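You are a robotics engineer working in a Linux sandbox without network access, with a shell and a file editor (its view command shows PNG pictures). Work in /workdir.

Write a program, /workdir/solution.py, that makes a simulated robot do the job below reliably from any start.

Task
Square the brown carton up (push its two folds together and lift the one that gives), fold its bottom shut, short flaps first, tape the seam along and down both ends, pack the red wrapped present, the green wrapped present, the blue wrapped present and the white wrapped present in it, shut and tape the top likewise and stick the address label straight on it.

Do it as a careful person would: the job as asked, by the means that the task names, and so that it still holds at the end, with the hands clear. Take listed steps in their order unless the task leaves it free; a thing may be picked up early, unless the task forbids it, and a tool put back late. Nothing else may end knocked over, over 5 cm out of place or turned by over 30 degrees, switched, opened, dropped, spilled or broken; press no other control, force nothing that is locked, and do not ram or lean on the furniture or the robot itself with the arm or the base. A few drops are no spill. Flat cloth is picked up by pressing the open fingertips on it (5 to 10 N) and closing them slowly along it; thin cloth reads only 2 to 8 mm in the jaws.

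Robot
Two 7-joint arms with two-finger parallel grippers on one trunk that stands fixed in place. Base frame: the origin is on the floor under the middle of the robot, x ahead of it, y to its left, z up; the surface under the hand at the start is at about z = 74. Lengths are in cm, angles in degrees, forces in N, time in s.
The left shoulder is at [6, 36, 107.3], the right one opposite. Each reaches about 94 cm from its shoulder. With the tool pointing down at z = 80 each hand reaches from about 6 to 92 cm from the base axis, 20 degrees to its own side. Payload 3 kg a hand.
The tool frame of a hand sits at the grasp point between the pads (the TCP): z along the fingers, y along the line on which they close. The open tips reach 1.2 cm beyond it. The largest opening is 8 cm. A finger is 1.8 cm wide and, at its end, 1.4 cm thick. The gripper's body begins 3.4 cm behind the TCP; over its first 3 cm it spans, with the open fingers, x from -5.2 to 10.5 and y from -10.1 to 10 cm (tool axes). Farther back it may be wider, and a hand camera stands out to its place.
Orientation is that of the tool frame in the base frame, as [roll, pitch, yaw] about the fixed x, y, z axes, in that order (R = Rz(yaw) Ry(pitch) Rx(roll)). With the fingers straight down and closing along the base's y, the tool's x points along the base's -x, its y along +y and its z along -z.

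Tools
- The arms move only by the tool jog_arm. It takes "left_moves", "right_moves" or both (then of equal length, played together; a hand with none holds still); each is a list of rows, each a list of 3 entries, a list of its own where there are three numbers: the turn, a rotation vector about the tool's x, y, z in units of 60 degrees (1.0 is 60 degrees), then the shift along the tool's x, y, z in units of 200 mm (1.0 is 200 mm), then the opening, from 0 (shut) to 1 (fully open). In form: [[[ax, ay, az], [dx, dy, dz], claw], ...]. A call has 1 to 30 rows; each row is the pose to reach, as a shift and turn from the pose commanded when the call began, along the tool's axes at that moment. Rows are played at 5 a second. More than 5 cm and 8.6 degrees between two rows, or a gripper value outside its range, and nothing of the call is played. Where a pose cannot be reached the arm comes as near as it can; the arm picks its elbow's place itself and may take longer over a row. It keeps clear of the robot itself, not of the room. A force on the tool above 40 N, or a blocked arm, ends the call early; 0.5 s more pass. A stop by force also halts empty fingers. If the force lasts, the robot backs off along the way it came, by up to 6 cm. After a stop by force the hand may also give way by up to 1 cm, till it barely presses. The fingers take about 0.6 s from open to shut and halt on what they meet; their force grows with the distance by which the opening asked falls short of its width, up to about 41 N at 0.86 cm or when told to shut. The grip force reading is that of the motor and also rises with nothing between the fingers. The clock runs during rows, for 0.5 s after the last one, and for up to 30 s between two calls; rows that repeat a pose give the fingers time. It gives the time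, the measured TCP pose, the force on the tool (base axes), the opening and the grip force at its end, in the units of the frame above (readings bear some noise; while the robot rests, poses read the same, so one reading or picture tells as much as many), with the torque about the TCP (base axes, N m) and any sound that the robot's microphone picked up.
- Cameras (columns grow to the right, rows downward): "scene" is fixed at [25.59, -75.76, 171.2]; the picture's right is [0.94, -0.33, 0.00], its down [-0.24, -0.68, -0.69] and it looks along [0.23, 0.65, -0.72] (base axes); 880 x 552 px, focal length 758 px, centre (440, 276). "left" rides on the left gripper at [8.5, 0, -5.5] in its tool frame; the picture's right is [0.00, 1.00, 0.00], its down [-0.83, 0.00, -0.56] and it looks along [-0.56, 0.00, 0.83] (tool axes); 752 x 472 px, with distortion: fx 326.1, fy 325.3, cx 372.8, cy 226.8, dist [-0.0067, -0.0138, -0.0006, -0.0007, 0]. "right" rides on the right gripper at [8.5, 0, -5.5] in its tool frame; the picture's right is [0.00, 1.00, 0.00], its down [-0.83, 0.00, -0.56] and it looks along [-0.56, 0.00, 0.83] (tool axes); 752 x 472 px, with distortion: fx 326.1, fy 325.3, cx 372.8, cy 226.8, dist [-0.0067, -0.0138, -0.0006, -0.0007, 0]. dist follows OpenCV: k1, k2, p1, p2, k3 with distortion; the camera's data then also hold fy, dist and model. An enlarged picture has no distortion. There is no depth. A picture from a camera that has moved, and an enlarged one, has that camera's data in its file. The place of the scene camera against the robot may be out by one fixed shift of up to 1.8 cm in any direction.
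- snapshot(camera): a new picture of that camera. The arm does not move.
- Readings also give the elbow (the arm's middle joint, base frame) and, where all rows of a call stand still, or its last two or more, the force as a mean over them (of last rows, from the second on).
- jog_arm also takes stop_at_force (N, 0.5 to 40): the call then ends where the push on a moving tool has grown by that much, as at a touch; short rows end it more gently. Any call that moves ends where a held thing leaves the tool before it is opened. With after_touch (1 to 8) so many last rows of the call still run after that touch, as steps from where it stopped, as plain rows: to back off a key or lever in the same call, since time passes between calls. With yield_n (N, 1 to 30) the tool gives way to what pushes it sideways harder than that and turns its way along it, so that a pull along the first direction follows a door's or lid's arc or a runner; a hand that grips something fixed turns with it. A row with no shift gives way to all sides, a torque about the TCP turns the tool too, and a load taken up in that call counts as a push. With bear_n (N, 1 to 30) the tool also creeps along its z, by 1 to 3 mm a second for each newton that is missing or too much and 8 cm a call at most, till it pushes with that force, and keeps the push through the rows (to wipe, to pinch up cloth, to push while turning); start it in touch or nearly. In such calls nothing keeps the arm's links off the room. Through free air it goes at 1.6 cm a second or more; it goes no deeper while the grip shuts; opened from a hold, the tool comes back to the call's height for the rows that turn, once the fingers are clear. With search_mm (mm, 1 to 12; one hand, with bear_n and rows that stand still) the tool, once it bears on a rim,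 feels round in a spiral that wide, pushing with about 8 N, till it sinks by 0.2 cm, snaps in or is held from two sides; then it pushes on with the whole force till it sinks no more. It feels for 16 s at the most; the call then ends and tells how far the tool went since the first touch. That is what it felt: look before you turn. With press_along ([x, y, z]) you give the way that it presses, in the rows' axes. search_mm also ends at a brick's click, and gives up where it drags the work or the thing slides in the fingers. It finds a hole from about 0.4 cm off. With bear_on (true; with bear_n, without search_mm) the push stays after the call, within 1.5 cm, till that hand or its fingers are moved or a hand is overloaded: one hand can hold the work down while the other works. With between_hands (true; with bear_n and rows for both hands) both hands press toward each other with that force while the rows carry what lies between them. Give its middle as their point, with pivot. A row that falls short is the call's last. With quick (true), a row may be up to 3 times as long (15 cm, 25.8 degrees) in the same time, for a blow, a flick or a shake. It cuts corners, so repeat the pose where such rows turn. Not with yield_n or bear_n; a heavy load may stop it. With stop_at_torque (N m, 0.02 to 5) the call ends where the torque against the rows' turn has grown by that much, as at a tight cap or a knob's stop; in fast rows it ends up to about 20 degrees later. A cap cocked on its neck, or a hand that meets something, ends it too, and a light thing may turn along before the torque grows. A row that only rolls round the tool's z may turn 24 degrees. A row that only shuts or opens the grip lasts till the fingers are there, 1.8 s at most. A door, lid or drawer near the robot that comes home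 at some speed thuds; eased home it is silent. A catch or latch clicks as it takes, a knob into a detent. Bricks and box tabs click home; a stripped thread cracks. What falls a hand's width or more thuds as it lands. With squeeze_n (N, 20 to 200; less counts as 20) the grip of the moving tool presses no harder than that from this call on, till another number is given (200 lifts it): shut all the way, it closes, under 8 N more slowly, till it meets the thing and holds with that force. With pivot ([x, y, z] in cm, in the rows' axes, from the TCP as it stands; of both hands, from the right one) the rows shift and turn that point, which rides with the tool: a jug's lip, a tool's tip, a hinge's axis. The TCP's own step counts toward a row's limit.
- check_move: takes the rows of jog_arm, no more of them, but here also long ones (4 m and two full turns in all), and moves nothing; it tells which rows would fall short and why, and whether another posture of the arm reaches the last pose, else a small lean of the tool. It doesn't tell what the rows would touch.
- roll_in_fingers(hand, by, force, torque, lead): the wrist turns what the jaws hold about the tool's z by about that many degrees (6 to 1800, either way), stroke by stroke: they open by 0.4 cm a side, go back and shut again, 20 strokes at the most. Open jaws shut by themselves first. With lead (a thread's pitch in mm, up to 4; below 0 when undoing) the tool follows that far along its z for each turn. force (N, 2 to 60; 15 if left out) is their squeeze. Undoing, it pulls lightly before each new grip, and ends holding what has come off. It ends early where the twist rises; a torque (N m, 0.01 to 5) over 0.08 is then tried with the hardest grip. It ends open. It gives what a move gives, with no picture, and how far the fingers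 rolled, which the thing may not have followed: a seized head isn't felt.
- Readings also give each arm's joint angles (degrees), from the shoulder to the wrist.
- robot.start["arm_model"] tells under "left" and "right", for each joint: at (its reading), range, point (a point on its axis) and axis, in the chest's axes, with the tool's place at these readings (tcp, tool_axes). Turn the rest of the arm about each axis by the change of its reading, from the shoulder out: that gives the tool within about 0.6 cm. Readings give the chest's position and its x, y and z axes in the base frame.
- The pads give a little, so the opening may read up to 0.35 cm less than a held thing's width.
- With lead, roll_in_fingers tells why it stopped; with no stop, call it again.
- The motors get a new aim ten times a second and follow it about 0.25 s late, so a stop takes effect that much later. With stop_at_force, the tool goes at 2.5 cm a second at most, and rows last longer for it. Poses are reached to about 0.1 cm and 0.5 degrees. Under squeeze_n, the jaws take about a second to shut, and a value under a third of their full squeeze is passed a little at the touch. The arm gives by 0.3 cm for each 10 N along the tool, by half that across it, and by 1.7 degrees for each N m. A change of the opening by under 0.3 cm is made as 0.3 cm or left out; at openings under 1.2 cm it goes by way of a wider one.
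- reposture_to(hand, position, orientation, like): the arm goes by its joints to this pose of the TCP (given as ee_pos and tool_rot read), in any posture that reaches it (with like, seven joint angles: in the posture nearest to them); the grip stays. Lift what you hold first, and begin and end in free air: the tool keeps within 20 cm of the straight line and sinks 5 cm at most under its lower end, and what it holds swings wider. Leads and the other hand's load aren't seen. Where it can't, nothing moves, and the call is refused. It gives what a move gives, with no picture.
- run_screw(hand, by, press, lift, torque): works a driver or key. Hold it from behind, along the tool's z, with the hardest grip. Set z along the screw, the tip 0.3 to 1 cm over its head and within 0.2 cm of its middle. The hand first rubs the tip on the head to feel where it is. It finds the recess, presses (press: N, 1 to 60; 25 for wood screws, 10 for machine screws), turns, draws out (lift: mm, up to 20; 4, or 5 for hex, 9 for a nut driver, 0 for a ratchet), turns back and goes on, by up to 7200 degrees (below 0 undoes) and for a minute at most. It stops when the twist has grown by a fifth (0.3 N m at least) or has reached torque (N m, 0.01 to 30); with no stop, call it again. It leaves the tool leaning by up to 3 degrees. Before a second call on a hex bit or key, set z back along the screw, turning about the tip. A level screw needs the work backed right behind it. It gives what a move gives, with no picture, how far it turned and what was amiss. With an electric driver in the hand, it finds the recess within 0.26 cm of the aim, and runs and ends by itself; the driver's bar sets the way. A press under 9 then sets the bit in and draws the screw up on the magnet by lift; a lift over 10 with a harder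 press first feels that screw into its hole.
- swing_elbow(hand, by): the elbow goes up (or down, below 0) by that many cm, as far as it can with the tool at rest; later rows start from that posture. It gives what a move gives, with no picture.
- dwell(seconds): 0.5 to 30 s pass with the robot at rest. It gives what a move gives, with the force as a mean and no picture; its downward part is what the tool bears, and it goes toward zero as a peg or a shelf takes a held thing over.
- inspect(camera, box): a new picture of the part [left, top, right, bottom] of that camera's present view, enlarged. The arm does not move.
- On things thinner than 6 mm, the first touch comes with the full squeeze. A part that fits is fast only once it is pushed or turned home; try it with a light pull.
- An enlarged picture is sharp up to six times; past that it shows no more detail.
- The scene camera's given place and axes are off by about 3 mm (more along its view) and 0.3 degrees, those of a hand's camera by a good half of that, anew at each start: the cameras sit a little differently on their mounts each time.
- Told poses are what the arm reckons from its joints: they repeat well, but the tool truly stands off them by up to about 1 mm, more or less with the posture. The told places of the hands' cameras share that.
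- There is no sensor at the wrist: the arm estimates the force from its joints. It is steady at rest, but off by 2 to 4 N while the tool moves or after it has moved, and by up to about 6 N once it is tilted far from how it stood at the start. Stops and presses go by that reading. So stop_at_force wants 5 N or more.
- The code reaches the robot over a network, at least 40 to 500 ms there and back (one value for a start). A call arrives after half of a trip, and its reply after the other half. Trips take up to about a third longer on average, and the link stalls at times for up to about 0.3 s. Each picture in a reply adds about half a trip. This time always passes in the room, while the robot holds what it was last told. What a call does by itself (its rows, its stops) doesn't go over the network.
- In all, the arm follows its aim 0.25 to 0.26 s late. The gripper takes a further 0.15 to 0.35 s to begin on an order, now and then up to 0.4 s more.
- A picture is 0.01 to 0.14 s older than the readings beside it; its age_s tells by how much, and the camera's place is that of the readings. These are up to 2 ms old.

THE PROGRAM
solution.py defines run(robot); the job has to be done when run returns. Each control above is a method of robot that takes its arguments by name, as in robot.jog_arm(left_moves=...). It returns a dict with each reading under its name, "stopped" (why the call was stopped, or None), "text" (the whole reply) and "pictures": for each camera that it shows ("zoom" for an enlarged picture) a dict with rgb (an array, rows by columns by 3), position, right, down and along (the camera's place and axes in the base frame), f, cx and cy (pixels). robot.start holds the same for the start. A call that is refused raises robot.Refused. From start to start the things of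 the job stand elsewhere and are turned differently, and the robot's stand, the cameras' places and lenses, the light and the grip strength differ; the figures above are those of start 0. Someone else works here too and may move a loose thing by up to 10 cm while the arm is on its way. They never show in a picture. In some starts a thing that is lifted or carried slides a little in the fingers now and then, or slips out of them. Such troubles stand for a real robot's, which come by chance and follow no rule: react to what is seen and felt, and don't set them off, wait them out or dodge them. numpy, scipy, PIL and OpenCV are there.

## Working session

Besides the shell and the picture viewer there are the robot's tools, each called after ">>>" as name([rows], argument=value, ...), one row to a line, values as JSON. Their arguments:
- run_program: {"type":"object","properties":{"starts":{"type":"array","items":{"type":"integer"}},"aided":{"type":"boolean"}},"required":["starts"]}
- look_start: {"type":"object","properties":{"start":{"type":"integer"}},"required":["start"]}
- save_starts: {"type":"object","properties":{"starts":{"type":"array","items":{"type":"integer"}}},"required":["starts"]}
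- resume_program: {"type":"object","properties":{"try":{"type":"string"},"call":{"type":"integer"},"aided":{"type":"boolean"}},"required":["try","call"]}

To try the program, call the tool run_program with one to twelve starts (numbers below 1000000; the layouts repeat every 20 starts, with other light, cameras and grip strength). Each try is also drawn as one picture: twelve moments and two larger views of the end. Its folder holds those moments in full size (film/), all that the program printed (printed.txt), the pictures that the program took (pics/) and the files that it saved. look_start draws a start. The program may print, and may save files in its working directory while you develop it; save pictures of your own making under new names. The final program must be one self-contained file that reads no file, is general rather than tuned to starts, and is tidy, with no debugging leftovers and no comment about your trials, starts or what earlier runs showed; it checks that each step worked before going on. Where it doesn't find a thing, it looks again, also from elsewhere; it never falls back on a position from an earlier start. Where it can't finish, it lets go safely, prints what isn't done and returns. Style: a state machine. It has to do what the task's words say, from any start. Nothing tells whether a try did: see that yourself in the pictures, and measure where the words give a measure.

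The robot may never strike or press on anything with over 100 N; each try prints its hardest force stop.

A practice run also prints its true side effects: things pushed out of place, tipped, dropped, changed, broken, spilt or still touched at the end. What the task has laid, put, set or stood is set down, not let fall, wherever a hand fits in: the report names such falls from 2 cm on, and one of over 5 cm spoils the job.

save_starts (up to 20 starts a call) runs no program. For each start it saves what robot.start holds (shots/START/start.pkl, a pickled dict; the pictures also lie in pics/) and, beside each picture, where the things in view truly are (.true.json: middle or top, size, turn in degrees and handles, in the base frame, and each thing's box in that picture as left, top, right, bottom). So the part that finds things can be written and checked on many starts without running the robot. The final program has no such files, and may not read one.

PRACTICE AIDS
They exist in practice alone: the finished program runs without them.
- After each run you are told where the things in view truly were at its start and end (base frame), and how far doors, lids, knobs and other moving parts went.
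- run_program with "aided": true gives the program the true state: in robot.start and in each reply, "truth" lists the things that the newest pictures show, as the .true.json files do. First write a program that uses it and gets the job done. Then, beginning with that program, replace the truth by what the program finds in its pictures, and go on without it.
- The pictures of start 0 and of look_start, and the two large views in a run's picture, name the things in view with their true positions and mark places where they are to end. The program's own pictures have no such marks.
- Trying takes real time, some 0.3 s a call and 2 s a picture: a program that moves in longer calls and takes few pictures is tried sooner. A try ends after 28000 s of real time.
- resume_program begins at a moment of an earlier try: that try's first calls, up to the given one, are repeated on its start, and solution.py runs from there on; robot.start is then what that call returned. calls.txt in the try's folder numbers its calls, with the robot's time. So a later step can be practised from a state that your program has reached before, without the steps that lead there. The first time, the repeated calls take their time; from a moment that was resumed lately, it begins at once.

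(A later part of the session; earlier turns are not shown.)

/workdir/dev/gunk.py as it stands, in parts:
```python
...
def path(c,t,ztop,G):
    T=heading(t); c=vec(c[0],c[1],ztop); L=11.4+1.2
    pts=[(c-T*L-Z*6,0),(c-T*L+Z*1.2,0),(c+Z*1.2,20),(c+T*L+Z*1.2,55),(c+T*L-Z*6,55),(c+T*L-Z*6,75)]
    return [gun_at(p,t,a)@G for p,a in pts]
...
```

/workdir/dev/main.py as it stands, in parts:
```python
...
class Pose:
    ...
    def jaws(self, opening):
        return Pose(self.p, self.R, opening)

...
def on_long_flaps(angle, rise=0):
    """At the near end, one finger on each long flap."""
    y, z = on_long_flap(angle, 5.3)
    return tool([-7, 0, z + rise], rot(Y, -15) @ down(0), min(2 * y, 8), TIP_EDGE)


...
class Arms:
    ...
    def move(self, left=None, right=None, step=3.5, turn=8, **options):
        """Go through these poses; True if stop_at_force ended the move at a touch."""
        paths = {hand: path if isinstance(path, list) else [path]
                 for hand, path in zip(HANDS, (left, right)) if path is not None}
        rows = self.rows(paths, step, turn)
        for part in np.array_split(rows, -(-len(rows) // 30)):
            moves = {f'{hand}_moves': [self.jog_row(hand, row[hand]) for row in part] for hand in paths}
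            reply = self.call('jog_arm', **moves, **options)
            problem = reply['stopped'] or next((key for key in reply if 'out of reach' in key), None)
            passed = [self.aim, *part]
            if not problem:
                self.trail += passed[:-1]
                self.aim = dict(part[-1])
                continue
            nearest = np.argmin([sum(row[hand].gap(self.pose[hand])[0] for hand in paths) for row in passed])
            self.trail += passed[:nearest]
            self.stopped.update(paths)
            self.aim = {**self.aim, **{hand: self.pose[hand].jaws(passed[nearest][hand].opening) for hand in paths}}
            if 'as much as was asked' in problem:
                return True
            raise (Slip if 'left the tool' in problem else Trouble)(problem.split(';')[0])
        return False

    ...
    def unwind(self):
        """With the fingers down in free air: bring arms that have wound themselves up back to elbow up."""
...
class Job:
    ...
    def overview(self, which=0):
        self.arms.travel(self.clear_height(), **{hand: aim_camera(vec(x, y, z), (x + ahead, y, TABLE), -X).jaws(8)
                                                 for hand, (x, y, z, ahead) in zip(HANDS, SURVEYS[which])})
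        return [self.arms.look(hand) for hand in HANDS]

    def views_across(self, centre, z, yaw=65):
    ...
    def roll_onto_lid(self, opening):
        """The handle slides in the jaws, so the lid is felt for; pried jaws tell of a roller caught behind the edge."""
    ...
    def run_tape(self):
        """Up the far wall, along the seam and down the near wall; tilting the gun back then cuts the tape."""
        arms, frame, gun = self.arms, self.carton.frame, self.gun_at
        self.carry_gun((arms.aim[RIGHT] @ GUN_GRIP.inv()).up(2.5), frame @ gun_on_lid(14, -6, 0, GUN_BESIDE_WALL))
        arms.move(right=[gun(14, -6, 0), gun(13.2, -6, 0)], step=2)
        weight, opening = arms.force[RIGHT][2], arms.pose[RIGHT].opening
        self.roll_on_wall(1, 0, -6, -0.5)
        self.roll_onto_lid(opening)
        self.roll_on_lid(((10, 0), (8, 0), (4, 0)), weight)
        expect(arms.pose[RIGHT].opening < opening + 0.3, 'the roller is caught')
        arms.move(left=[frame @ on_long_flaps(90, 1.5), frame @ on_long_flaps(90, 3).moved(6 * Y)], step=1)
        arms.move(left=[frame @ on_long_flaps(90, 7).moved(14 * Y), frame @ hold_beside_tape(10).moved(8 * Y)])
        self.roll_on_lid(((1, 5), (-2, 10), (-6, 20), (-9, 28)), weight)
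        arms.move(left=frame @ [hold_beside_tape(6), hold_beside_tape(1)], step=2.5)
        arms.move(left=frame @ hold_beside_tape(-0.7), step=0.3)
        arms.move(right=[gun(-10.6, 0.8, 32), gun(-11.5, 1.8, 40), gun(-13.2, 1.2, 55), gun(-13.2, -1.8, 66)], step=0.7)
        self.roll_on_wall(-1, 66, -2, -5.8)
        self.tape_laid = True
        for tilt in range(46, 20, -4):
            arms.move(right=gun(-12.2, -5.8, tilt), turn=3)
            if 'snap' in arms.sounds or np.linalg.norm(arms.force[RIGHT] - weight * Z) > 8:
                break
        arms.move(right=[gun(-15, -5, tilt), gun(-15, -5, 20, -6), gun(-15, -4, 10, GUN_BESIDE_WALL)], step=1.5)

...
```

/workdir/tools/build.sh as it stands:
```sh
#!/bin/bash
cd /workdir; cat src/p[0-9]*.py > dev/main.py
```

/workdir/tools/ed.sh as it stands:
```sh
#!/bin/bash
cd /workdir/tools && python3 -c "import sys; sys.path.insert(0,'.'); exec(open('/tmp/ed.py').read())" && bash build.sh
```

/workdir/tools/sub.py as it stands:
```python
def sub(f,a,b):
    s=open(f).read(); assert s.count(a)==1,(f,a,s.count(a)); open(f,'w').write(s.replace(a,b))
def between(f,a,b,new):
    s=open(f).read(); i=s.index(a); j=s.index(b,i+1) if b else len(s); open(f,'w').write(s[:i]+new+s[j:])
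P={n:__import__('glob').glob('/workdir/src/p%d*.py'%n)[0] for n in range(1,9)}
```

```bash
cd /workdir; cat > /tmp/ed.py <<'EOF'
from sub import *
sub(P[7],"""            self.aim = {**self.aim, **{hand: self.pose[hand].jaws(passed[nearest][hand].opening) for hand in paths}}
""","""            self.aim = {hand: self.pose[hand].jaws(passed[nearest][hand].opening) for hand in HANDS}
""")
sub(P[7],"self.stopped.update(paths)","self.stopped.update(HANDS)")
sub(P[8],"""        self.roll_onto_lid(opening)
""","""        self.roll_onto_lid(opening)
        arms.move(left=frame @ on_long_flaps(90, -0.4))
""")
sub(P[8],"""SURVEYS[which])})
""","""SURVEYS[which])})
        self.arms.unwind()
""")
EOF
tools/ed.sh; grep -n "stopped" src/p7*.py; grep -h "the commanded pose" runs/06*/log.txt | grep -v '^==' | sed 's/.*stopped in row [0-9]*//' | cut -c1-150 | sort | uniq -c | sort -rn | head
```

```text
19:        self.aim, self.trail, self.stopped = dict(self.pose), [], set()
59:            problem = reply['stopped'] or next((key for key in reply if 'out of reach' in key), None)
67:            self.stopped.update(HANDS)
87:        for hand in self.stopped & set(goals):
89:        self.stopped -= set(goals)
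     69  (right hand): the force on the tool changed by as much as was asked; the commanded pose now lies on the row's lin
     39  (left hand): the force on the tool changed by as much as was asked; the commanded pose now lies on the row's lin
     36  (left hand): the force on the tool changed by as much as was asked; the commanded pose now lies on the row's line
     21  (right hand): the force on the tool changed by as much as was asked; the commanded pose now lies on the row's li
      7  (right hand): the held thing left the tool; the commanded pose is now the measured one
      6  (right hand): the held thing left the tool; the commanded pose is now the measured one heard:thud
      6  (right hand): the force on the tool changed by as much as was asked; the commanded pose now lies on the row's lin heard:rip
      3  (left hand): the arm was blocked (forearm on something outside); the commanded pose is now the measured one
      1  (right hand): the arm was blocked (forearm on something outside); the commanded pose is now the measured one
      1  (left hand): the held thing left the tool; the commanded pose is now the measured one
```

```bash
cd /workdir; grep -rh "now lies on the row" runs/0[0-4]*/ --include=*.txt 2>/dev/null | sed 's/.*stopped in row//' | cut -c1-400 | sort -u | head -4; grep -h "now lies" runs/063_start129/calls.txt | head -2 | cut -c1-500; sed -n '/#106/,/#112/p' runs/063_start136/log.txt | grep -o '^#[0-9]* \| l\[.*g0' | tr '\n' ' '
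```

```text
 12 (right hand)': "the force on the tool changed by as much as was asked; the commanded pose now lies on the row's line, as far along as the tool got"}
 16 (right hand): the force on the tool changed by as much as was asked; the commanded pose now lies on the row's li
 8 (left hand): the force on the tool changed by as much as was asked; the commanded pose now lies on the row's line
 9 (left hand): the force on the tool changed by as much as was asked; the commanded pose now lies on the row's line
```

```bash
cd /workdir; cat > solution.py <<'EOF'
import sys; sys.path.insert(0,'/workdir/dev')
import probe
def run(robot):
    probe.run(robot,stop=lambda name,job: name=='look_again' and sum(job.setbacks.values())>7)
EOF
cd dev && timeout 500 python3 mock.py 2>&1 | tail -3
```

```text
stick_label 264 655
park 281 694
{'pack the red present', 'tape the bottom', 'pack the blue present', 'pack the white present', 'tape the top', 'pack the green present', 'square the carton', 'fold the top', 'stick the label on', 'fold the bottom'} 282 698.1999999999999
```

>>> run_program(starts=[140,141,142,143,144,145,146,147,148,149,150,151], aided=true)

```text
start 140: the program ran to its end; ended at 837 s after 364 calls; force stops 0; side effects: none; picture: runs/064_start140/film.png
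truly, at the start (base frame, cm): brown carton middle [62.3, -3.4, 74.2], turned -173.0 degrees; wrapped present middle [56.3, 33.1, 76.5], turned -129.0 degrees; brown carton inside top [61.7, 1.1, 81.8], turned -173.0 degrees; wrapped present middle [49.6, 25.7, 76.7], turned -136.0 degrees; wrapped present middle [50.0, 38.7, 76.2], turned -134.0 degrees; wrapped present middle [43.3, 31.3, 76.4], turned -127.0 degrees; address label middle [70.4, 24.5, 81.5], turned -90.0 degrees; brown carton front top flap middle [63.4, -12.2, 74.2], turned to 0.0 degrees (shut 90.0, open 0.0); brown carton left top flap middle [66.9, -11.3, 74.8], turned to 0.0 degrees (shut 90.0, open 0.0); brown carton back top flap middle [48.6, -14.1, 75.1], turned to 0.0 degrees (shut 90.0, open 0.0); present board middle [49.8, 32.2, 74.4], turned -132.0 degrees; brown carton left wall middle [65.8, -2.9, 74.8], turned to 2.0 degrees (shut 90.0, open 0.0); brown carton back wall middle [47.4, -5.3, 75.1], turned to 178.0 degrees (shut 90.0, open 0.0); brown carton right top flap middle [45.0, -14.2, 74.4], turned to -0.0 degrees (shut 90.0, open 0.0); brown carton right wall middle [43.9, -5.7, 74.4], turned to 2.0 degrees (shut 90.0, open 0.0); red tape gun middle [58.5, -38.0, 76.9], turned 10.0 degrees
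truly, at the end (base frame, cm): brown carton middle [52.7, 9.8, 79.2], turned 9.0 degrees; address label middle [53.3, 5.9, 84.5], turned -80.0 degrees; brown carton left top flap middle [47.0, 1.3, 83.9], turned to 90.0 degrees (shut 90.0, open 0.0); brown carton back top flap middle [55.2, -1.4, 84.3], turned to 90.2 degrees (shut 90.0, open 0.0); brown carton front top flap middle [53.3, 6.1, 84.3], turned to 90.3 degrees (shut 90.0, open 0.0); brown carton left wall middle [43.2, 0.5, 79.2], turned to 87.4 degrees (shut 90.0, open 0.0); brown carton right top flap middle [61.5, 3.4, 83.9], turned to 90.0 degrees (shut 90.0, open 0.0); brown carton back wall middle [55.8, -5.2, 79.2], turned to 92.6 degrees (shut 90.0, open 0.0); present board middle [49.8, 32.2, 74.4], turned -132.0 degrees; brown carton right wall middle [65.3, 4.1, 79.2], turned to 87.4 degrees (shut 90.0, open 0.0)
truly, parts that move: brown carton front top flap turns from 90 (shut) to 0 (open) degrees: 0 at the start, -124.8 to 90.3 on the way, 90.3 at the end; brown carton left top flap turns from 90 (shut) to 0 (open) degrees: 0 at the start, -0.7 to 119 on the way, 90 at the end; brown carton back top flap turns from 90 (shut) to 0 (open) degrees: 0 at the start, -124.5 to 90.3 on the way, 90.2 at the end; brown carton left wall turns from 90 (shut) to 0 (open) degrees: 2 at the start, 2 to 134.9 on the way, 87.4 at the end; brown carton back wall turns from 90 (shut) to 0 (open) degrees: 178 at the start, 45.1 to 178 on the way, 92.6 at the end; brown carton right top flap turns from 90 (shut) to 0 (open) degrees: -0 at the start, -0 to 118.8 on the way, 90 at the end; brown carton right wall turns from 90 (shut) to 0 (open) degrees: 2 at the start, 2 to 134.9 on the way, 87.4 at the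 end; brown carton back bottom flap turns from 90 (shut) to 0 (open) degrees: 0 at the start, -16.7 to 90.3 on the way, 90 at the end
All done.

start 141: the program ran to its end; ended at 504 s after 236 calls; force stops 0; side effects: none; picture: runs/064_start141/film.png
truly, at the start (base frame, cm): brown carton middle [53.0, -2.3, 74.2], turned -99.0 degrees; wrapped present middle [45.2, 17.6, 76.5], turned 143.0 degrees; brown carton inside top [48.6, -1.6, 81.8], turned -99.0 degrees; wrapped present middle [37.6, 24.0, 76.7], turned 136.0 degrees; wrapped present middle [50.6, 24.0, 76.2], turned 138.0 degrees; wrapped present middle [43.0, 30.4, 76.4], turned 145.0 degrees; address label middle [64.3, 25.5, 81.5], turned -106.0 degrees; present board middle [44.1, 24.0, 74.4], turned 140.0 degrees; label feeder middle [66.8, 24.8, 77.7], turned -106.0 degrees; brown carton back wall middle [50.6, -17.1, 75.1], turned to 178.0 degrees (shut 90.0, open 0.0); brown carton back top flap middle [59.4, -18.5, 75.1], turned to 0.0 degrees (shut 90.0, open 0.0); brown carton back bottom flap middle [41.9, -15.7, 75.1], turned to 0.0 degrees (shut 90.0, open 0.0); brown carton right wall middle [50.0, -20.6, 74.4], turned to 2.0 degrees (shut 90.0, open 0.0); brown carton left wall middle [53.6, 1.1, 74.8], turned to 2.0 degrees (shut 90.0, open 0.0); brown carton front top flap middle [61.8, -3.8, 74.2], turned to 0.0 degrees (shut 90.0, open 0.0); brown carton right top flap middle [58.4, -22.0, 74.4], turned to -0.0 degrees (shut 90.0, open 0.0)
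truly, at the end (base frame, cm): brown carton middle [42.2, -9.1, 85.4], turned -44.0 degrees; wrapped present middle [45.2, 17.6, 76.5], turned 144.0 degrees; wrapped present middle [37.6, 24.0, 76.7], turned 136.0 degrees; wrapped present middle [50.6, 24.0, 76.2], turned 138.0 degrees; wrapped present middle [43.0, 30.4, 76.4], turned 145.0 degrees; address label middle [64.3, 25.5, 81.5], turned -106.0 degrees; brown carton right top flap middle [42.1, -20.9, 96.5], turned to 1.2 degrees (shut 90.0, open 0.0); brown carton right wall middle [48.0, -14.8, 96.5], turned to 88.0 degrees (shut 90.0, open 0.0); brown carton right bottom flap middle [51.2, -11.4, 92.7], turned to 89.9 degrees (shut 90.0, open 0.0); brown carton back top flap middle [47.0, -26.2, 85.3], turned to 0.7 degrees (shut 90.0, open 0.0); brown carton front top flap middle [36.0, -15.5, 85.4], turned to -0.1 degrees (shut 90.0, open 0.0); brown carton front bottom flap middle [48.5, -8.2, 85.2], turned to 90.2 degrees (shut 90.0, open 0.0); brown carton back wall middle [53.2, -19.8, 85.3], turned to 92.0 degrees (shut 90.0, open 0.0); brown carton back bottom flap middle [54.0, -13.5, 85.5], turned to 90.1 degrees (shut 90.0, open 0.0)
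truly, parts that move: brown carton back wall turns from 90 (shut) to 0 (open) degrees: 178 at the start, 45.3 to 178 on the way, 92 at the end; brown carton back top flap turns from 90 (shut) to 0 (open) degrees: 0 at the start, -0.1 to 2.2 on the way, 0.7 at the end; brown carton back bottom flap turns from 90 (shut) to 0 (open) degrees: 0 at the start, -14.2 to 90.3 on the way, 90.1 at the end; brown carton right wall turns from 90 (shut) to 0 (open) degrees: 2 at the start, 2 to 134.7 on the way, 88 at the end; brown carton left wall turns from 90 (shut) to 0 (open) degrees: 2 at the start, 2 to 134.7 on the way, 87.4 at the end; brown carton front top flap turns from 90 (shut) to 0 (open) degrees: 0 at the start, -0.4 to 1.5 on the way, -0.1 at the end; brown carton right top flap turns from 90 (shut) to 0 (open) degrees: -0 at the start, -0 to 1.2 on the way, 1.2 at the end; brown carton front bottom flap turns from 90 (shut) to 0 (open) degrees: 0 at the start, -4.6 to 90.3 on the way, 90.2 at the end
take_gun: stopped in row 7 (right hand): the held thing left the tool
tape: the tape did not stick to the wall
turn_over: left hand out of reach, approached as far as the arm can
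look_again: the carton is not seen as expected
look_again: the carton is not seen as expected
look_again: the carton is not seen as expected
look_again: the carton is not seen as expected
Not done: pack the red present, pack the green present, pack the blue present, pack the white present, fold the top, tape the top, stick the label on

start 142: the program ran to its end; ended at 733 s after 358 calls; force stops 0; side effects: pressed on wallx+ with the arm or base; picture: runs/064_start142/film.png
truly, at the start (base frame, cm): brown carton middle [52.7, -1.7, 74.2], turned -85.0 degrees; wrapped present middle [42.3, 19.2, 76.5], turned 93.0 degrees; brown carton inside top [48.3, -2.1, 81.8], turned -85.0 degrees; wrapped present middle [42.3, 29.2, 76.7], turned 86.0 degrees; wrapped present middle [50.7, 19.1, 76.2], turned 88.0 degrees; wrapped present middle [50.7, 29.1, 76.4], turned 95.0 degrees; address label middle [73.4, 28.8, 81.5], turned -113.0 degrees; brown carton back wall middle [54.1, -16.6, 75.1], turned to 178.0 degrees (shut 90.0, open 0.0); brown carton back bottom flap middle [45.2, -17.4, 75.1], turned to 0.0 degrees (shut 90.0, open 0.0); brown carton right wall middle [54.4, -20.2, 74.4], turned to 2.0 degrees (shut 90.0, open 0.0); brown carton right bottom flap middle [45.9, -20.9, 74.4], turned to -0.0 degrees (shut 90.0, open 0.0); brown carton back top flap middle [62.9, -15.9, 75.1], turned to 0.0 degrees (shut 90.0, open 0.0); brown carton right top flap middle [62.8, -19.4, 74.4], turned to -0.0 degrees (shut 90.0, open 0.0); brown carton front bottom flap middle [43.9, -2.5, 74.2], turned to 0.0 degrees (shut 90.0, open 0.0); brown carton left wall middle [52.4, 1.8, 74.8], turned to 2.0 degrees (shut 90.0, open 0.0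); brown carton left bottom flap middle [44.0, 1.0, 74.8], turned to 0.0 degrees (shut 90.0, open 0.0)
truly, at the end (base frame, cm): brown carton middle [57.3, 4.8, 79.2], turned 1.0 degrees; address label middle [73.4, 28.8, 81.5], turned -113.0 degrees; label feeder middle [75.8, 27.8, 77.7], turned -113.0 degrees; present board middle [46.5, 24.1, 74.4], turned 90.0 degrees; brown carton front top flap middle [57.4, 1.0, 84.3], turned to 90.3 degrees (shut 90.0, open 0.0); brown carton right top flap middle [65.2, -2.9, 83.9], turned to 90.0 degrees (shut 90.0, open 0.0); brown carton front bottom flap middle [57.4, 1.0, 74.2], turned to 90.0 degrees (shut 90.0, open 0.0); brown carton right wall middle [69.0, -2.6, 79.2], turned to 87.4 degrees (shut 90.0, open 0.0); brown carton left top flap middle [50.4, -2.9, 83.9], turned to 90.0 degrees (shut 90.0, open 0.0); brown carton back top flap middle [58.2, -6.7, 84.3], turned to 90.2 degrees (shut 90.0, open 0.0); red tape gun middle [60.9, -35.6, 76.9], turned 10.0 degrees; brown carton left wall middle [46.6, -3.2, 79.2], turned to 87.4 degrees (shut 90.0, open 0.0); brown carton back wall middle [58.3, -10.6, 79.2], turned to 92.6 degrees (shut 90.0, open 0.0)
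truly, parts that move: brown carton back wall turns from 90 (shut) to 0 (open) degrees: 178 at the start, 45 to 178 on the way, 92.6 at the end; brown carton back bottom flap turns from 90 (shut) to 0 (open) degrees: 0 at the start, -20.5 to 90.3 on the way, 90 at the end; brown carton right wall turns from 90 (shut) to 0 (open) degrees: 2 at the start, 2 to 135 on the way, 87.4 at the end; brown carton right bottom flap turns from 90 (shut) to 0 (open) degrees: -0 at the start, -0 to 115.8 on the way, 89.7 at the end; brown carton back top flap turns from 90 (shut) to 0 (open) degrees: 0 at the start, -124 to 90.3 on the way, 90.2 at the end; brown carton right top flap turns from 90 (shut) to 0 (open) degrees: -0 at the start, -0 to 120.8 on the way, 90 at the end; brown carton front bottom flap turns from 90 (shut) to 0 (open) degrees: 0 at the start, -3.7 to 90.3 on the way, 90 at the end; brown carton left wall turns from 90 (shut) to 0 (open) degrees: 2 at the start, 2 to 135 on the way, 87.4 at the end
take_label: stopped in row 18 (left hand): the arm was blocked (forearm on something outside)
letting go: stopped in row 1 (left hand): the arm was blocked
take_label: stopped in row 18 (left hand): the arm was blocked (forearm on something outside)
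letting go: stopped in row 1 (left hand): the arm was blocked
take_label: stopped in row 18 (left hand): the arm was blocked
letting go: stopped in row 1 (left hand): the arm was blocked (forearm on something outside)
look_again: stopped in row 4 (left hand): the arm was blocked (forearm on something outside)
take_label: stopped in row 18 (left hand): the arm was blocked (forearm on something outside)
letting go: stopped in row 1 (left hand): the arm was blocked
letting go: stopped in row 1 (left hand): the arm was blocked (forearm on something outside)
Not done: stick the label on

start 143: the program ran to its end; ended at 835 s after 383 calls; force stops 0; side effects: none; picture: runs/064_start143/film.png
truly, at the start (base frame, cm): brown carton middle [68.6, 6.0, 74.2], turned -87.0 degrees; wrapped present middle [55.0, 27.5, 76.5], turned 93.0 degrees; brown carton inside top [64.2, 5.8, 81.8], turned -87.0 degrees; wrapped present middle [55.1, 37.5, 76.7], turned 86.0 degrees; wrapped present middle [63.4, 27.4, 76.2], turned 88.0 degrees; wrapped present middle [63.5, 37.4, 76.4], turned 95.0 degrees; address label middle [83.7, 26.4, 81.5], turned -79.0 degrees; brown carton back bottom flap middle [60.4, -9.3, 75.1], turned to 0.0 degrees (shut 90.0, open 0.0); brown carton back wall middle [69.3, -8.9, 75.1], turned to 178.0 degrees (shut 90.0, open 0.0); present board middle [59.2, 32.5, 74.4], turned 90.0 degrees; brown carton front bottom flap middle [59.7, 5.6, 74.2], turned to 0.0 degrees (shut 90.0, open 0.0); brown carton left bottom flap middle [60.0, 9.2, 74.8], turned to 0.0 degrees (shut 90.0, open 0.0); brown carton back top flap middle [78.2, -8.5, 75.1], turned to 0.0 degrees (shut 90.0, open 0.0); brown carton left wall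 middle [68.5, 9.6, 74.8], turned to 2.0 degrees (shut 90.0, open 0.0); red tape gun middle [69.9, -32.0, 76.9], turned -6.0 degrees; brown carton front top flap middle [77.5, 6.5, 74.2], turned to 0.0 degrees (shut 90.0, open 0.0)
truly, at the end (base frame, cm): brown carton middle [58.2, 4.4, 79.2], turned 1.0 degrees; address label middle [58.2, 0.4, 84.5], turned -89.0 degrees; brown carton left top flap middle [51.3, -3.3, 83.9], turned to 89.9 degrees (shut 90.0, open 0.0); brown carton front top flap middle [58.3, 0.6, 84.3], turned to 90.0 degrees (shut 90.0, open 0.0); brown carton back top flap middle [59.1, -7.1, 84.3], turned to 90.2 degrees (shut 90.0, open 0.0); brown carton left wall middle [47.5, -3.5, 79.2], turned to 87.4 degrees (shut 90.0, open 0.0); brown carton right top flap middle [66.1, -3.2, 83.9], turned to 89.9 degrees (shut 90.0, open 0.0); brown carton back wall middle [59.2, -10.9, 79.2], turned to 92.6 degrees (shut 90.0, open 0.0)
truly, parts that move: brown carton back bottom flap turns from 90 (shut) to 0 (open) degrees: 0 at the start, -10.4 to 90.3 on the way, 90 at the end; brown carton back wall turns from 90 (shut) to 0 (open) degrees: 178 at the start, 45 to 178 on the way, 92.6 at the end; brown carton front bottom flap turns from 90 (shut) to 0 (open) degrees: 0 at the start, -4.2 to 90.3 on the way, 90 at the end; brown carton left bottom flap turns from 90 (shut) to 0 (open) degrees: 0 at the start, 0 to 98.9 on the way, 89.7 at the end; brown carton back top flap turns from 90 (shut) to 0 (open) degrees: 0 at the start, -126 to 90.3 on the way, 90.2 at the end; brown carton left wall turns from 90 (shut) to 0 (open) degrees: 2 at the start, 2 to 135 on the way, 87.4 at the end; brown carton front top flap turns from 90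 (shut) to 0 (open) degrees: 0 at the start, -124.7 to 90.3 on the way, 90 at the end; brown carton left top flap turns from 90 (shut) to 0 (open) degrees: 0 at the start, 0 to 99.3 on the way, 89.9 at the end
pack: stopped in row 4 (left hand): the held thing left the tool
All done.

start 144: the program ran to its end; ended at 844 s after 362 calls; force stops 0; side effects: none; picture: runs/064_start144/film.png
truly, at the start (base frame, cm): brown carton middle [57.1, -10.7, 74.2], turned -75.0 degrees; wrapped present middle [45.0, 24.7, 76.5], turned -9.0 degrees; brown carton inside top [52.8, -11.8, 81.8], turned -75.0 degrees; wrapped present middle [54.8, 22.6, 76.7], turned -16.0 degrees; wrapped present middle [43.3, 16.4, 76.2], turned -14.0 degrees; wrapped present middle [53.1, 14.4, 76.4], turned -7.0 degrees; address label middle [73.9, 22.5, 81.5], turned -91.0 degrees; brown carton left wall middle [56.2, -7.3, 74.8], turned to 2.0 degrees (shut 90.0, open 0.0); brown carton back wall middle [60.9, -25.1, 75.1], turned to 178.0 degrees (shut 90.0, open 0.0); brown carton front bottom flap middle [48.5, -12.9, 74.2], turned to 0.0 degrees (shut 90.0, open 0.0); brown carton left bottom flap middle [48.0, -9.4, 74.8], turned to 0.0 degrees (shut 90.0, open 0.0); brown carton back bottom flap middle [52.4, -27.4, 75.1], turned to 0.0 degrees (shut 90.0, open 0.0); brown carton front top flap middle [65.7, -8.4, 74.2], turned to 0.0 degrees (shut 90.0, open 0.0); brown carton left top flap middle [64.4, -5.1, 74.8], turned to 0.0 degrees (shut 90.0, open 0.0); brown carton back top flap middle [69.5, -22.9, 75.1], turned to 0.0 degrees (shut 90.0, open 0.0); present board middle [49.1, 19.5, 74.4], turned -12.0 degrees
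truly, at the end (base frame, cm): brown carton middle [46.5, -13.3, 79.2], turned 43.0 degrees; wrapped present middle [54.3, -21.3, 76.1], turned -47.0 degrees; wrapped present middle [48.8, -15.1, 76.3], turned -47.0 degrees; wrapped present middle [52.8, -19.5, 79.2], turned -46.0 degrees; wrapped present middle [52.6, 5.9, 75.6], turned -33.0 degrees; address label middle [73.9, 22.5, 81.5], turned -91.0 degrees; brown carton right top flap middle [60.0, -11.2, 87.7], turned to 1.0 degrees (shut 90.0, open 0.0); brown carton front top flap middle [44.2, -10.8, 86.1], turned to -61.9 degrees (shut 90.0, open 0.0); brown carton right wall middle [60.1, -11.2, 79.3], turned to 88.0 degrees (shut 90.0, open 0.0); present board middle [49.1, 19.5, 74.4], turned -12.0 degrees; brown carton right bottom flap middle [57.4, -13.9, 74.6], turned to 89.7 degrees (shut 90.0, open 0.0); brown carton front bottom flap middle [49.1, -16.1, 74.2], turned to 90.0 degrees (shut 90.0, open 0.0); brown carton left top flap middle [43.6, -26.4, 87.7], turned to -0.4 degrees (shut 90.0, open 0.0); brown carton back wall middle [57.3, -24.2, 79.3], turned to 92.0 degrees (shut 90.0, open 0.0); brown carton back top flap middle [59.6, -26.8, 85.8], turned to -67.5 degrees (shut 90.0, open 0.0); brown carton back bottom flap middle [54.7, -21.4, 74.2], turned to 89.9 degrees (shut 90.0, open 0.0)
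truly, parts that move: brown carton left wall turns from 90 (shut) to 0 (open) degrees: 2 at the start, 2 to 134.1 on the way, 88 at the end; brown carton back wall turns from 90 (shut) to 0 (open) degrees: 178 at the start, 45.9 to 178 on the way, 92 at the end; brown carton front bottom flap turns from 90 (shut) to 0 (open) degrees: 0 at the start, -0.1 to 90.3 on the way, 90 at the end; brown carton left bottom flap turns from 90 (shut) to 0 (open) degrees: 0 at the start, 0 to 120.3 on the way, 89.7 at the end; brown carton back bottom flap turns from 90 (shut) to 0 (open) degrees: 0 at the start, -16.5 to 90.3 on the way, 89.9 at the end; brown carton front top flap turns from 90 (shut) to 0 (open) degrees: 0 at the start, -133.2 to 1.9 on the way, -61.9 at the end; brown carton left top flap turns from 90 (shut) to 0 (open) degrees: 0 at the start, -0.7 to 0 on the way, -0.4 at the end; brown carton back top flap turns from 90 (shut) to 0 (open) degrees: 0 at the start, -126 to 2.7 on the way, -67.5 at the end
tape: the tape did not stick to the wall
turn_over: left hand out of reach, approached as far as the arm can
letting go: left hand out of reach, approached as far as the arm can
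look_again: left hand out of reach, approached as far as the arm can
pack: stopped in row 10 (left hand): the held thing left the tool
pack: the carton has moved
pack: the carton has moved
pack: the white present does not go in
pack: the white present does not go in

start 145: the program ran to its end; ended at 719 s after 352 calls; force stops 0; side effects: none; picture: runs/064_start145/film.png
truly, at the start (base frame, cm): brown carton middle [52.6, -7.0, 74.2], turned -71.0 degrees; wrapped present middle [53.8, 29.3, 76.5], turned -63.0 degrees; brown carton inside top [48.4, -8.5, 81.8], turned -71.0 degrees; wrapped present middle [57.9, 20.2, 76.7], turned -70.0 degrees; wrapped present middle [46.1, 25.9, 76.2], turned -68.0 degrees; wrapped present middle [50.2, 16.7, 76.4], turned -61.0 degrees; address label middle [71.0, 25.5, 81.5], turned -76.0 degrees; present board middle [52.0, 23.0, 74.4], turned -66.0 degrees; brown carton back top flap middle [65.9, -18.2, 75.1], turned to 0.0 degrees (shut 90.0, open 0.0); brown carton back wall middle [57.5, -21.2, 75.1], turned to 178.0 degrees (shut 90.0, open 0.0); brown carton right top flap middle [66.7, -21.7, 74.4], turned to -0.0 degrees (shut 90.0, open 0.0); brown carton front top flap middle [61.0, -4.1, 74.2], turned to 0.0 degrees (shut 90.0, open 0.0); brown carton right wall middle [58.7, -24.5, 74.4], turned to 2.0 degrees (shut 90.0, open 0.0); brown carton left top flap middle [59.5, -0.9, 74.8], turned to 0.0 degrees (shut 90.0, open 0.0); brown carton left wall middle [51.5, -3.7, 74.8], turned to 2.0 degrees (shut 90.0, open 0.0); brown carton back bottom flap middle [49.1, -24.1, 75.1], turned to 0.0 degrees (shut 90.0, open 0.0)
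truly, at the end (base frame, cm): brown carton middle [44.8, -15.8, 79.2], turned 21.0 degrees; address label middle [46.4, -19.7, 84.5], turned -69.0 degrees; brown carton front top flap middle [46.2, -19.4, 84.3], turned to 90.1 degrees (shut 90.0, open 0.0); brown carton right top flap middle [54.8, -20.4, 83.9], turned to 89.9 degrees (shut 90.0, open 0.0); brown carton left top flap middle [40.9, -25.4, 83.9], turned to 89.9 degrees (shut 90.0, open 0.0); brown carton back top flap middle [49.6, -26.4, 84.3], turned to 90.2 degrees (shut 90.0, open 0.0); brown carton right wall middle [58.3, -18.9, 79.2], turned to 87.4 degrees (shut 90.0, open 0.0); present board middle [52.0, 23.0, 74.4], turned -66.0 degrees; brown carton left wall middle [37.4, -26.9, 79.2], turned to 87.4 degrees (shut 90.0, open 0.0)
truly, parts that move: brown carton back top flap turns from 90 (shut) to 0 (open) degrees: 0 at the start, -125 to 90.3 on the way, 90.2 at the end; brown carton back wall turns from 90 (shut) to 0 (open) degrees: 178 at the start, 45.6 to 178 on the way, 92.6 at the end; brown carton right top flap turns from 90 (shut) to 0 (open) degrees: -0 at the start, -0 to 102.7 on the way, 89.9 at the end; brown carton front top flap turns from 90 (shut) to 0 (open) degrees: 0 at the start, -126.6 to 90.3 on the way, 90.1 at the end; brown carton right wall turns from 90 (shut) to 0 (open) degrees: 2 at the start, 2 to 134.4 on the way, 87.4 at the end; brown carton left top flap turns from 90 (shut) to 0 (open) degrees: 0 at the start, -0.2 to 97.4 on the way, 89.9 at the end; brown carton left wall turns from 90 (shut) to 0 (open) degrees: 2 at the start, 2 to 134.4 on the way, 87.4 at the end; brown carton back bottom flap turns from 90 (shut) to 0 (open) degrees: 0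 at the start, -12.7 to 90.3 on the way, 90 at the end
All done.

start 146: the program ran to its end; ended at 1042 s after 429 calls; force stops 0; side effects: none; picture: runs/064_start146/film.png
truly, at the start (base frame, cm): wrapped present middle [37.7, 16.5, 76.5], turned 97.0 degrees; brown carton inside top [43.7, -11.4, 81.8], turned -63.0 degrees; wrapped present middle [36.9, 26.4, 76.7], turned 90.0 degrees; wrapped present middle [46.1, 17.1, 76.2], turned 92.0 degrees; wrapped present middle [45.3, 27.0, 76.4], turned 99.0 degrees; address label middle [65.1, 25.3, 81.5], turned -78.0 degrees; brown carton back wall middle [54.6, -22.7, 75.1], turned to 178.0 degrees (shut 90.0, open 0.0); brown carton left wall middle [46.0, -6.3, 74.8], turned to 2.0 degrees (shut 90.0, open 0.0); brown carton back top flap middle [62.4, -18.6, 75.1], turned to 0.0 degrees (shut 90.0, open 0.0); brown carton front top flap middle [55.5, -5.3, 74.2], turned to 0.0 degrees (shut 90.0, open 0.0); brown carton left top flap middle [53.6, -2.3, 74.8], turned to 0.0 degrees (shut 90.0, open 0.0); brown carton back bottom flap middle [46.7, -26.8, 75.1], turned to 0.0 degrees (shut 90.0, open 0.0); brown carton front bottom flap middle [39.8, -13.5, 74.2], turned to 0.0 degrees (shut 90.0, open 0.0); brown carton right wall middle [56.2, -25.8, 74.4], turned to 2.0 degrees (shut 90.0, open 0.0); brown carton left bottom flap middle [38.5, -10.2, 74.8], turned to 0.0 degrees (shut 90.0, open 0.0); label feeder middle [67.7, 25.8, 77.7], turned -78.0 degrees
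truly, at the end (base frame, cm): brown carton middle [47.9, -14.3, 79.2], turned 17.0 degrees; address label middle [48.9, -18.1, 84.5], turned -73.0 degrees; brown carton front top flap middle [49.1, -17.9, 84.3], turned to 90.3 degrees (shut 90.0, open 0.0); brown carton left top flap middle [43.4, -23.5, 83.9], turned to 90.0 degrees (shut 90.0, open 0.0); brown carton right top flap middle [57.6, -19.4, 83.9], turned to 90.0 degrees (shut 90.0, open 0.0); brown carton back top flap middle [52.0, -25.1, 84.3], turned to 90.2 degrees (shut 90.0, open 0.0); present board middle [41.5, 21.8, 74.4], turned 94.0 degrees; brown carton left wall middle [39.8, -24.8, 79.2], turned to 87.4 degrees (shut 90.0, open 0.0); brown carton right wall middle [61.2, -18.2, 79.2], turned to 87.4 degrees (shut 90.0, open 0.0)
truly, parts that move: brown carton back wall turns from 90 (shut) to 0 (open) degrees: 178 at the start, 45.1 to 178 on the way, 92.6 at the end; brown carton left wall turns from 90 (shut) to 0 (open) degrees: 2 at the start, 2 to 134.9 on the way, 87.4 at the end; brown carton back top flap turns from 90 (shut) to 0 (open) degrees: 0 at the start, -124.3 to 90.3 on the way, 90.2 at the end; brown carton front top flap turns from 90 (shut) to 0 (open) degrees: 0 at the start, -125.5 to 90.3 on the way, 90.3 at the end; brown carton left top flap turns from 90 (shut) to 0 (open) degrees: 0 at the start, -0.7 to 118.4 on the way, 90 at the end; brown carton back bottom flap turns from 90 (shut) to 0 (open) degrees: 0 at the start, -14.7 to 90.3 on the way, 90 at the end; brown carton front bottom flap turns from 90 (shut) to 0 (open) degrees: 0 at the start, -2.8 to 90.3 on the way, 90 at the end; brown carton right wall turns from 90 (shut) to 0 (open) degrees: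 2 at the start, 2 to 134.9 on the way, 87.4 at the end
pack: stopped in row 4 (left hand): the held thing left the tool
tape: stopped in row 13 (right hand): the held thing left the tool
fetch_gun: the tape gun had to be moved
All done.

start 147: the program ran to its end; ended at 739 s after 355 calls; force stops 0; side effects: none; picture: runs/064_start147/film.png
truly, at the start (base frame, cm): brown carton middle [65.4, -2.5, 74.2], turned -116.0 degrees; wrapped present middle [60.7, 30.6, 76.5], turned -101.0 degrees; brown carton inside top [61.4, -0.6, 81.8], turned -116.0 degrees; wrapped present middle [58.2, 20.9, 76.7], turned -108.0 degrees; wrapped present middle [52.5, 32.7, 76.2], turned -106.0 degrees; wrapped present middle [50.1, 23.0, 76.4], turned -99.0 degrees; address label middle [75.4, 19.5, 81.5], turned -90.0 degrees; brown carton back bottom flap middle [50.8, -12.1, 75.1], turned to 0.0 degrees (shut 90.0, open 0.0); brown carton right bottom flap middle [49.6, -15.4, 74.4], turned to -0.0 degrees (shut 90.0, open 0.0); brown carton back wall middle [58.8, -16.0, 75.1], turned to 178.0 degrees (shut 90.0, open 0.0); brown carton front bottom flap middle [57.4, 1.4, 74.2], turned to 0.0 degrees (shut 90.0, open 0.0); brown carton right wall middle [57.3, -19.2, 74.4], turned to 2.0 degrees (shut 90.0, open 0.0); brown carton left bottom flap middle [59.3, 4.4, 74.8], turned to 0.0 degrees (shut 90.0, open 0.0); present board middle [55.4, 26.8, 74.4], turned -104.0 degrees; brown carton left wall middle [66.9, 0.6, 74.8], turned to 2.0 degrees (shut 90.0, open 0.0); brown carton back top flap middle [66.8, -19.9, 75.1], turned to 0.0 degrees (shut 90.0, open 0.0)
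truly, at the end (base frame, cm): brown carton middle [55.3, 3.3, 79.2], turned 5.0 degrees; address label middle [55.6, -0.8, 84.5], turned -85.0 degrees; brown carton left top flap middle [48.9, -4.9, 83.9], turned to 89.9 degrees (shut 90.0, open 0.0); brown carton front top flap middle [55.6, -0.5, 84.3], turned to 90.3 degrees (shut 90.0, open 0.0); brown carton back top flap middle [57.0, -8.2, 84.3], turned to 90.1 degrees (shut 90.0, open 0.0); brown carton left wall middle [45.2, -5.4, 79.2], turned to 87.4 degrees (shut 90.0, open 0.0); brown carton right top flap middle [63.6, -3.8, 83.9], turned to 90.0 degrees (shut 90.0, open 0.0); brown carton back wall middle [57.3, -12.0, 79.2], turned to 92.6 degrees (shut 90.0, open 0.0); present board middle [55.4, 26.8, 74.4], turned -104.0 degrees; brown carton right wall middle [67.4, -3.3, 79.2], turned to 87.4 degrees (shut 90.0, open 0.0)
truly, parts that move: brown carton back bottom flap turns from 90 (shut) to 0 (open) degrees: 0 at the start, -14.9 to 90.3 on the way, 90 at the end; brown carton right bottom flap turns from 90 (shut) to 0 (open) degrees: -0 at the start, -0 to 119.9 on the way, 89.7 at the end; brown carton back wall turns from 90 (shut) to 0 (open) degrees: 178 at the start, 45 to 178 on the way, 92.6 at the end; brown carton front bottom flap turns from 90 (shut) to 0 (open) degrees: 0 at the start, -3.5 to 90.3 on the way, 90 at the end; brown carton right wall turns from 90 (shut) to 0 (open) degrees: 2 at the start, 2 to 135 on the way, 87.4 at the end; brown carton left bottom flap turns from 90 (shut) to 0 (open) degrees: 0 at the start, 0 to 119.9 on the way, 89.7 at the end; brown carton left wall turns from 90 (shut) to 0 (open) degrees: 2 at the start, 2 to 135 on the way, 87.4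 at the end; brown carton back top flap turns from 90 (shut) to 0 (open) degrees: 0 at the start, -125.1 to 90.3 on the way, 90.1 at the end
All done.

start 148: the program ran to its end; ended at 363 s after 181 calls; force stops 1, the hardest at 47 N; side effects: none; picture: runs/064_start148/film.png
truly, at the start (base frame, cm): brown carton middle [51.9, -9.2, 74.2], turned -114.0 degrees; wrapped present middle [37.4, 21.9, 76.5], turned 6.0 degrees; brown carton inside top [47.9, -7.4, 81.8], turned -114.0 degrees; wrapped present middle [47.4, 22.4, 76.7], turned -1.0 degrees; wrapped present middle [37.8, 13.5, 76.2], turned 1.0 degrees; wrapped present middle [47.8, 14.0, 76.4], turned 8.0 degrees; address label middle [65.8, 24.2, 81.5], turned -72.0 degrees; brown carton front top flap middle [60.0, -12.9, 74.2], turned to 0.0 degrees (shut 90.0, open 0.0); brown carton left top flap middle [61.1, -9.5, 74.8], turned to 0.0 degrees (shut 90.0, open 0.0); carton leaflet middle [82.5, -14.8, 87.3], turned -77.0 degrees; brown carton back top flap middle [53.9, -26.5, 75.1], turned to 0.0 degrees (shut 90.0, open 0.0); brown carton left wall middle [53.4, -6.0, 74.8], turned to 2.0 degrees (shut 90.0, open 0.0); brown carton right top flap middle [52.1, -29.6, 74.4], turned to -0.0 degrees (shut 90.0, open 0.0); brown carton back wall middle [45.8, -22.9, 75.1], turned to 178.0 degrees (shut 90.0, open 0.0); brown carton right wall middle [44.3, -26.1, 74.4], turned to 2.0 degrees (shut 90.0, open 0.0); brown carton left bottom flap middle [45.7, -2.5, 74.8], turned to 0.0 degrees (shut 90.0, open 0.0)
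truly, at the end (base frame, cm): brown carton middle [46.8, -8.9, 85.4], turned -60.0 degrees; wrapped present middle [37.4, 21.9, 76.5], turned 6.0 degrees; wrapped present middle [47.3, 22.4, 76.7], turned -1.0 degrees; wrapped present middle [37.8, 13.5, 76.2], turned 1.0 degrees; wrapped present middle [47.8, 14.0, 76.4], turned 8.0 degrees; address label middle [65.8, 24.2, 81.5], turned -72.0 degrees; brown carton right top flap middle [43.5, -20.2, 96.5], turned to 1.0 degrees (shut 90.0, open 0.0); brown carton right wall middle [50.9, -16.0, 96.5], turned to 87.8 degrees (shut 90.0, open 0.0); brown carton front top flap middle [39.1, -13.4, 85.4], turned to 0.2 degrees (shut 90.0, open 0.0); brown carton back top flap middle [46.8, -26.6, 85.3], turned to 1.1 degrees (shut 90.0, open 0.0); brown carton front bottom flap middle [53.1, -9.7, 85.2], turned to 90.2 degrees (shut 90.0, open 0.0); brown carton back wall middle [54.5, -22.2, 85.3], turned to 92.2 degrees (shut 90.0, open 0.0); brown carton back bottom flap middle [57.0, -16.4, 85.5], turned to 89.9 degrees (shut 90.0, open 0.0); brown carton left top flap middle [43.1, -19.5, 74.3], turned to 1.3 degrees (shut 90.0, open 0.0)
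truly, parts that move: brown carton front top flap turns from 90 (shut) to 0 (open) degrees: 0 at the start, 0 to 2.9 on the way, 0.2 at the end; brown carton left top flap turns from 90 (shut) to 0 (open) degrees: 0 at the start, -0.2 to 1.3 on the way, 1.3 at the end; brown carton back top flap turns from 90 (shut) to 0 (open) degrees: 0 at the start, -1.5 to 2.7 on the way, 1.1 at the end; brown carton left wall turns from 90 (shut) to 0 (open) degrees: 2 at the start, 2 to 134.8 on the way, 87.4 at the end; brown carton right top flap turns from 90 (shut) to 0 (open) degrees: -0 at the start, -0 to 1 on the way, 1 at the end; brown carton back wall turns from 90 (shut) to 0 (open) degrees: 178 at the start, 45.2 to 178 on the way, 92.2 at the end; brown carton right wall turns from 90 (shut) to 0 (open) degrees: 2 at the start, 2 to 134.8 on the way, 87.8 at the end; brown carton left bottom flap turns from 90 (shut) to 0 (open) degrees: 0 at the start, 0 to 120.8 on the way, 89.9 at the end
turn_over: left hand out of reach, approached as far as the arm can
open_long_flaps: stopped in row 12 (left hand): the force on the tool passed its limit at 47 N (the readings are from after the stop)
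look_again: the carton is not seen as expected
look_again: the carton is not seen as expected
look_again: the carton is not seen as expected
look_again: the carton is not seen as expected
Not done: pack the red present, pack the green present, pack the blue present, pack the white present, fold the top, tape the top, stick the label on

start 149: the program ran to its end; ended at 813 s after 349 calls; force stops 0; side effects: none; picture: runs/064_start149/film.png
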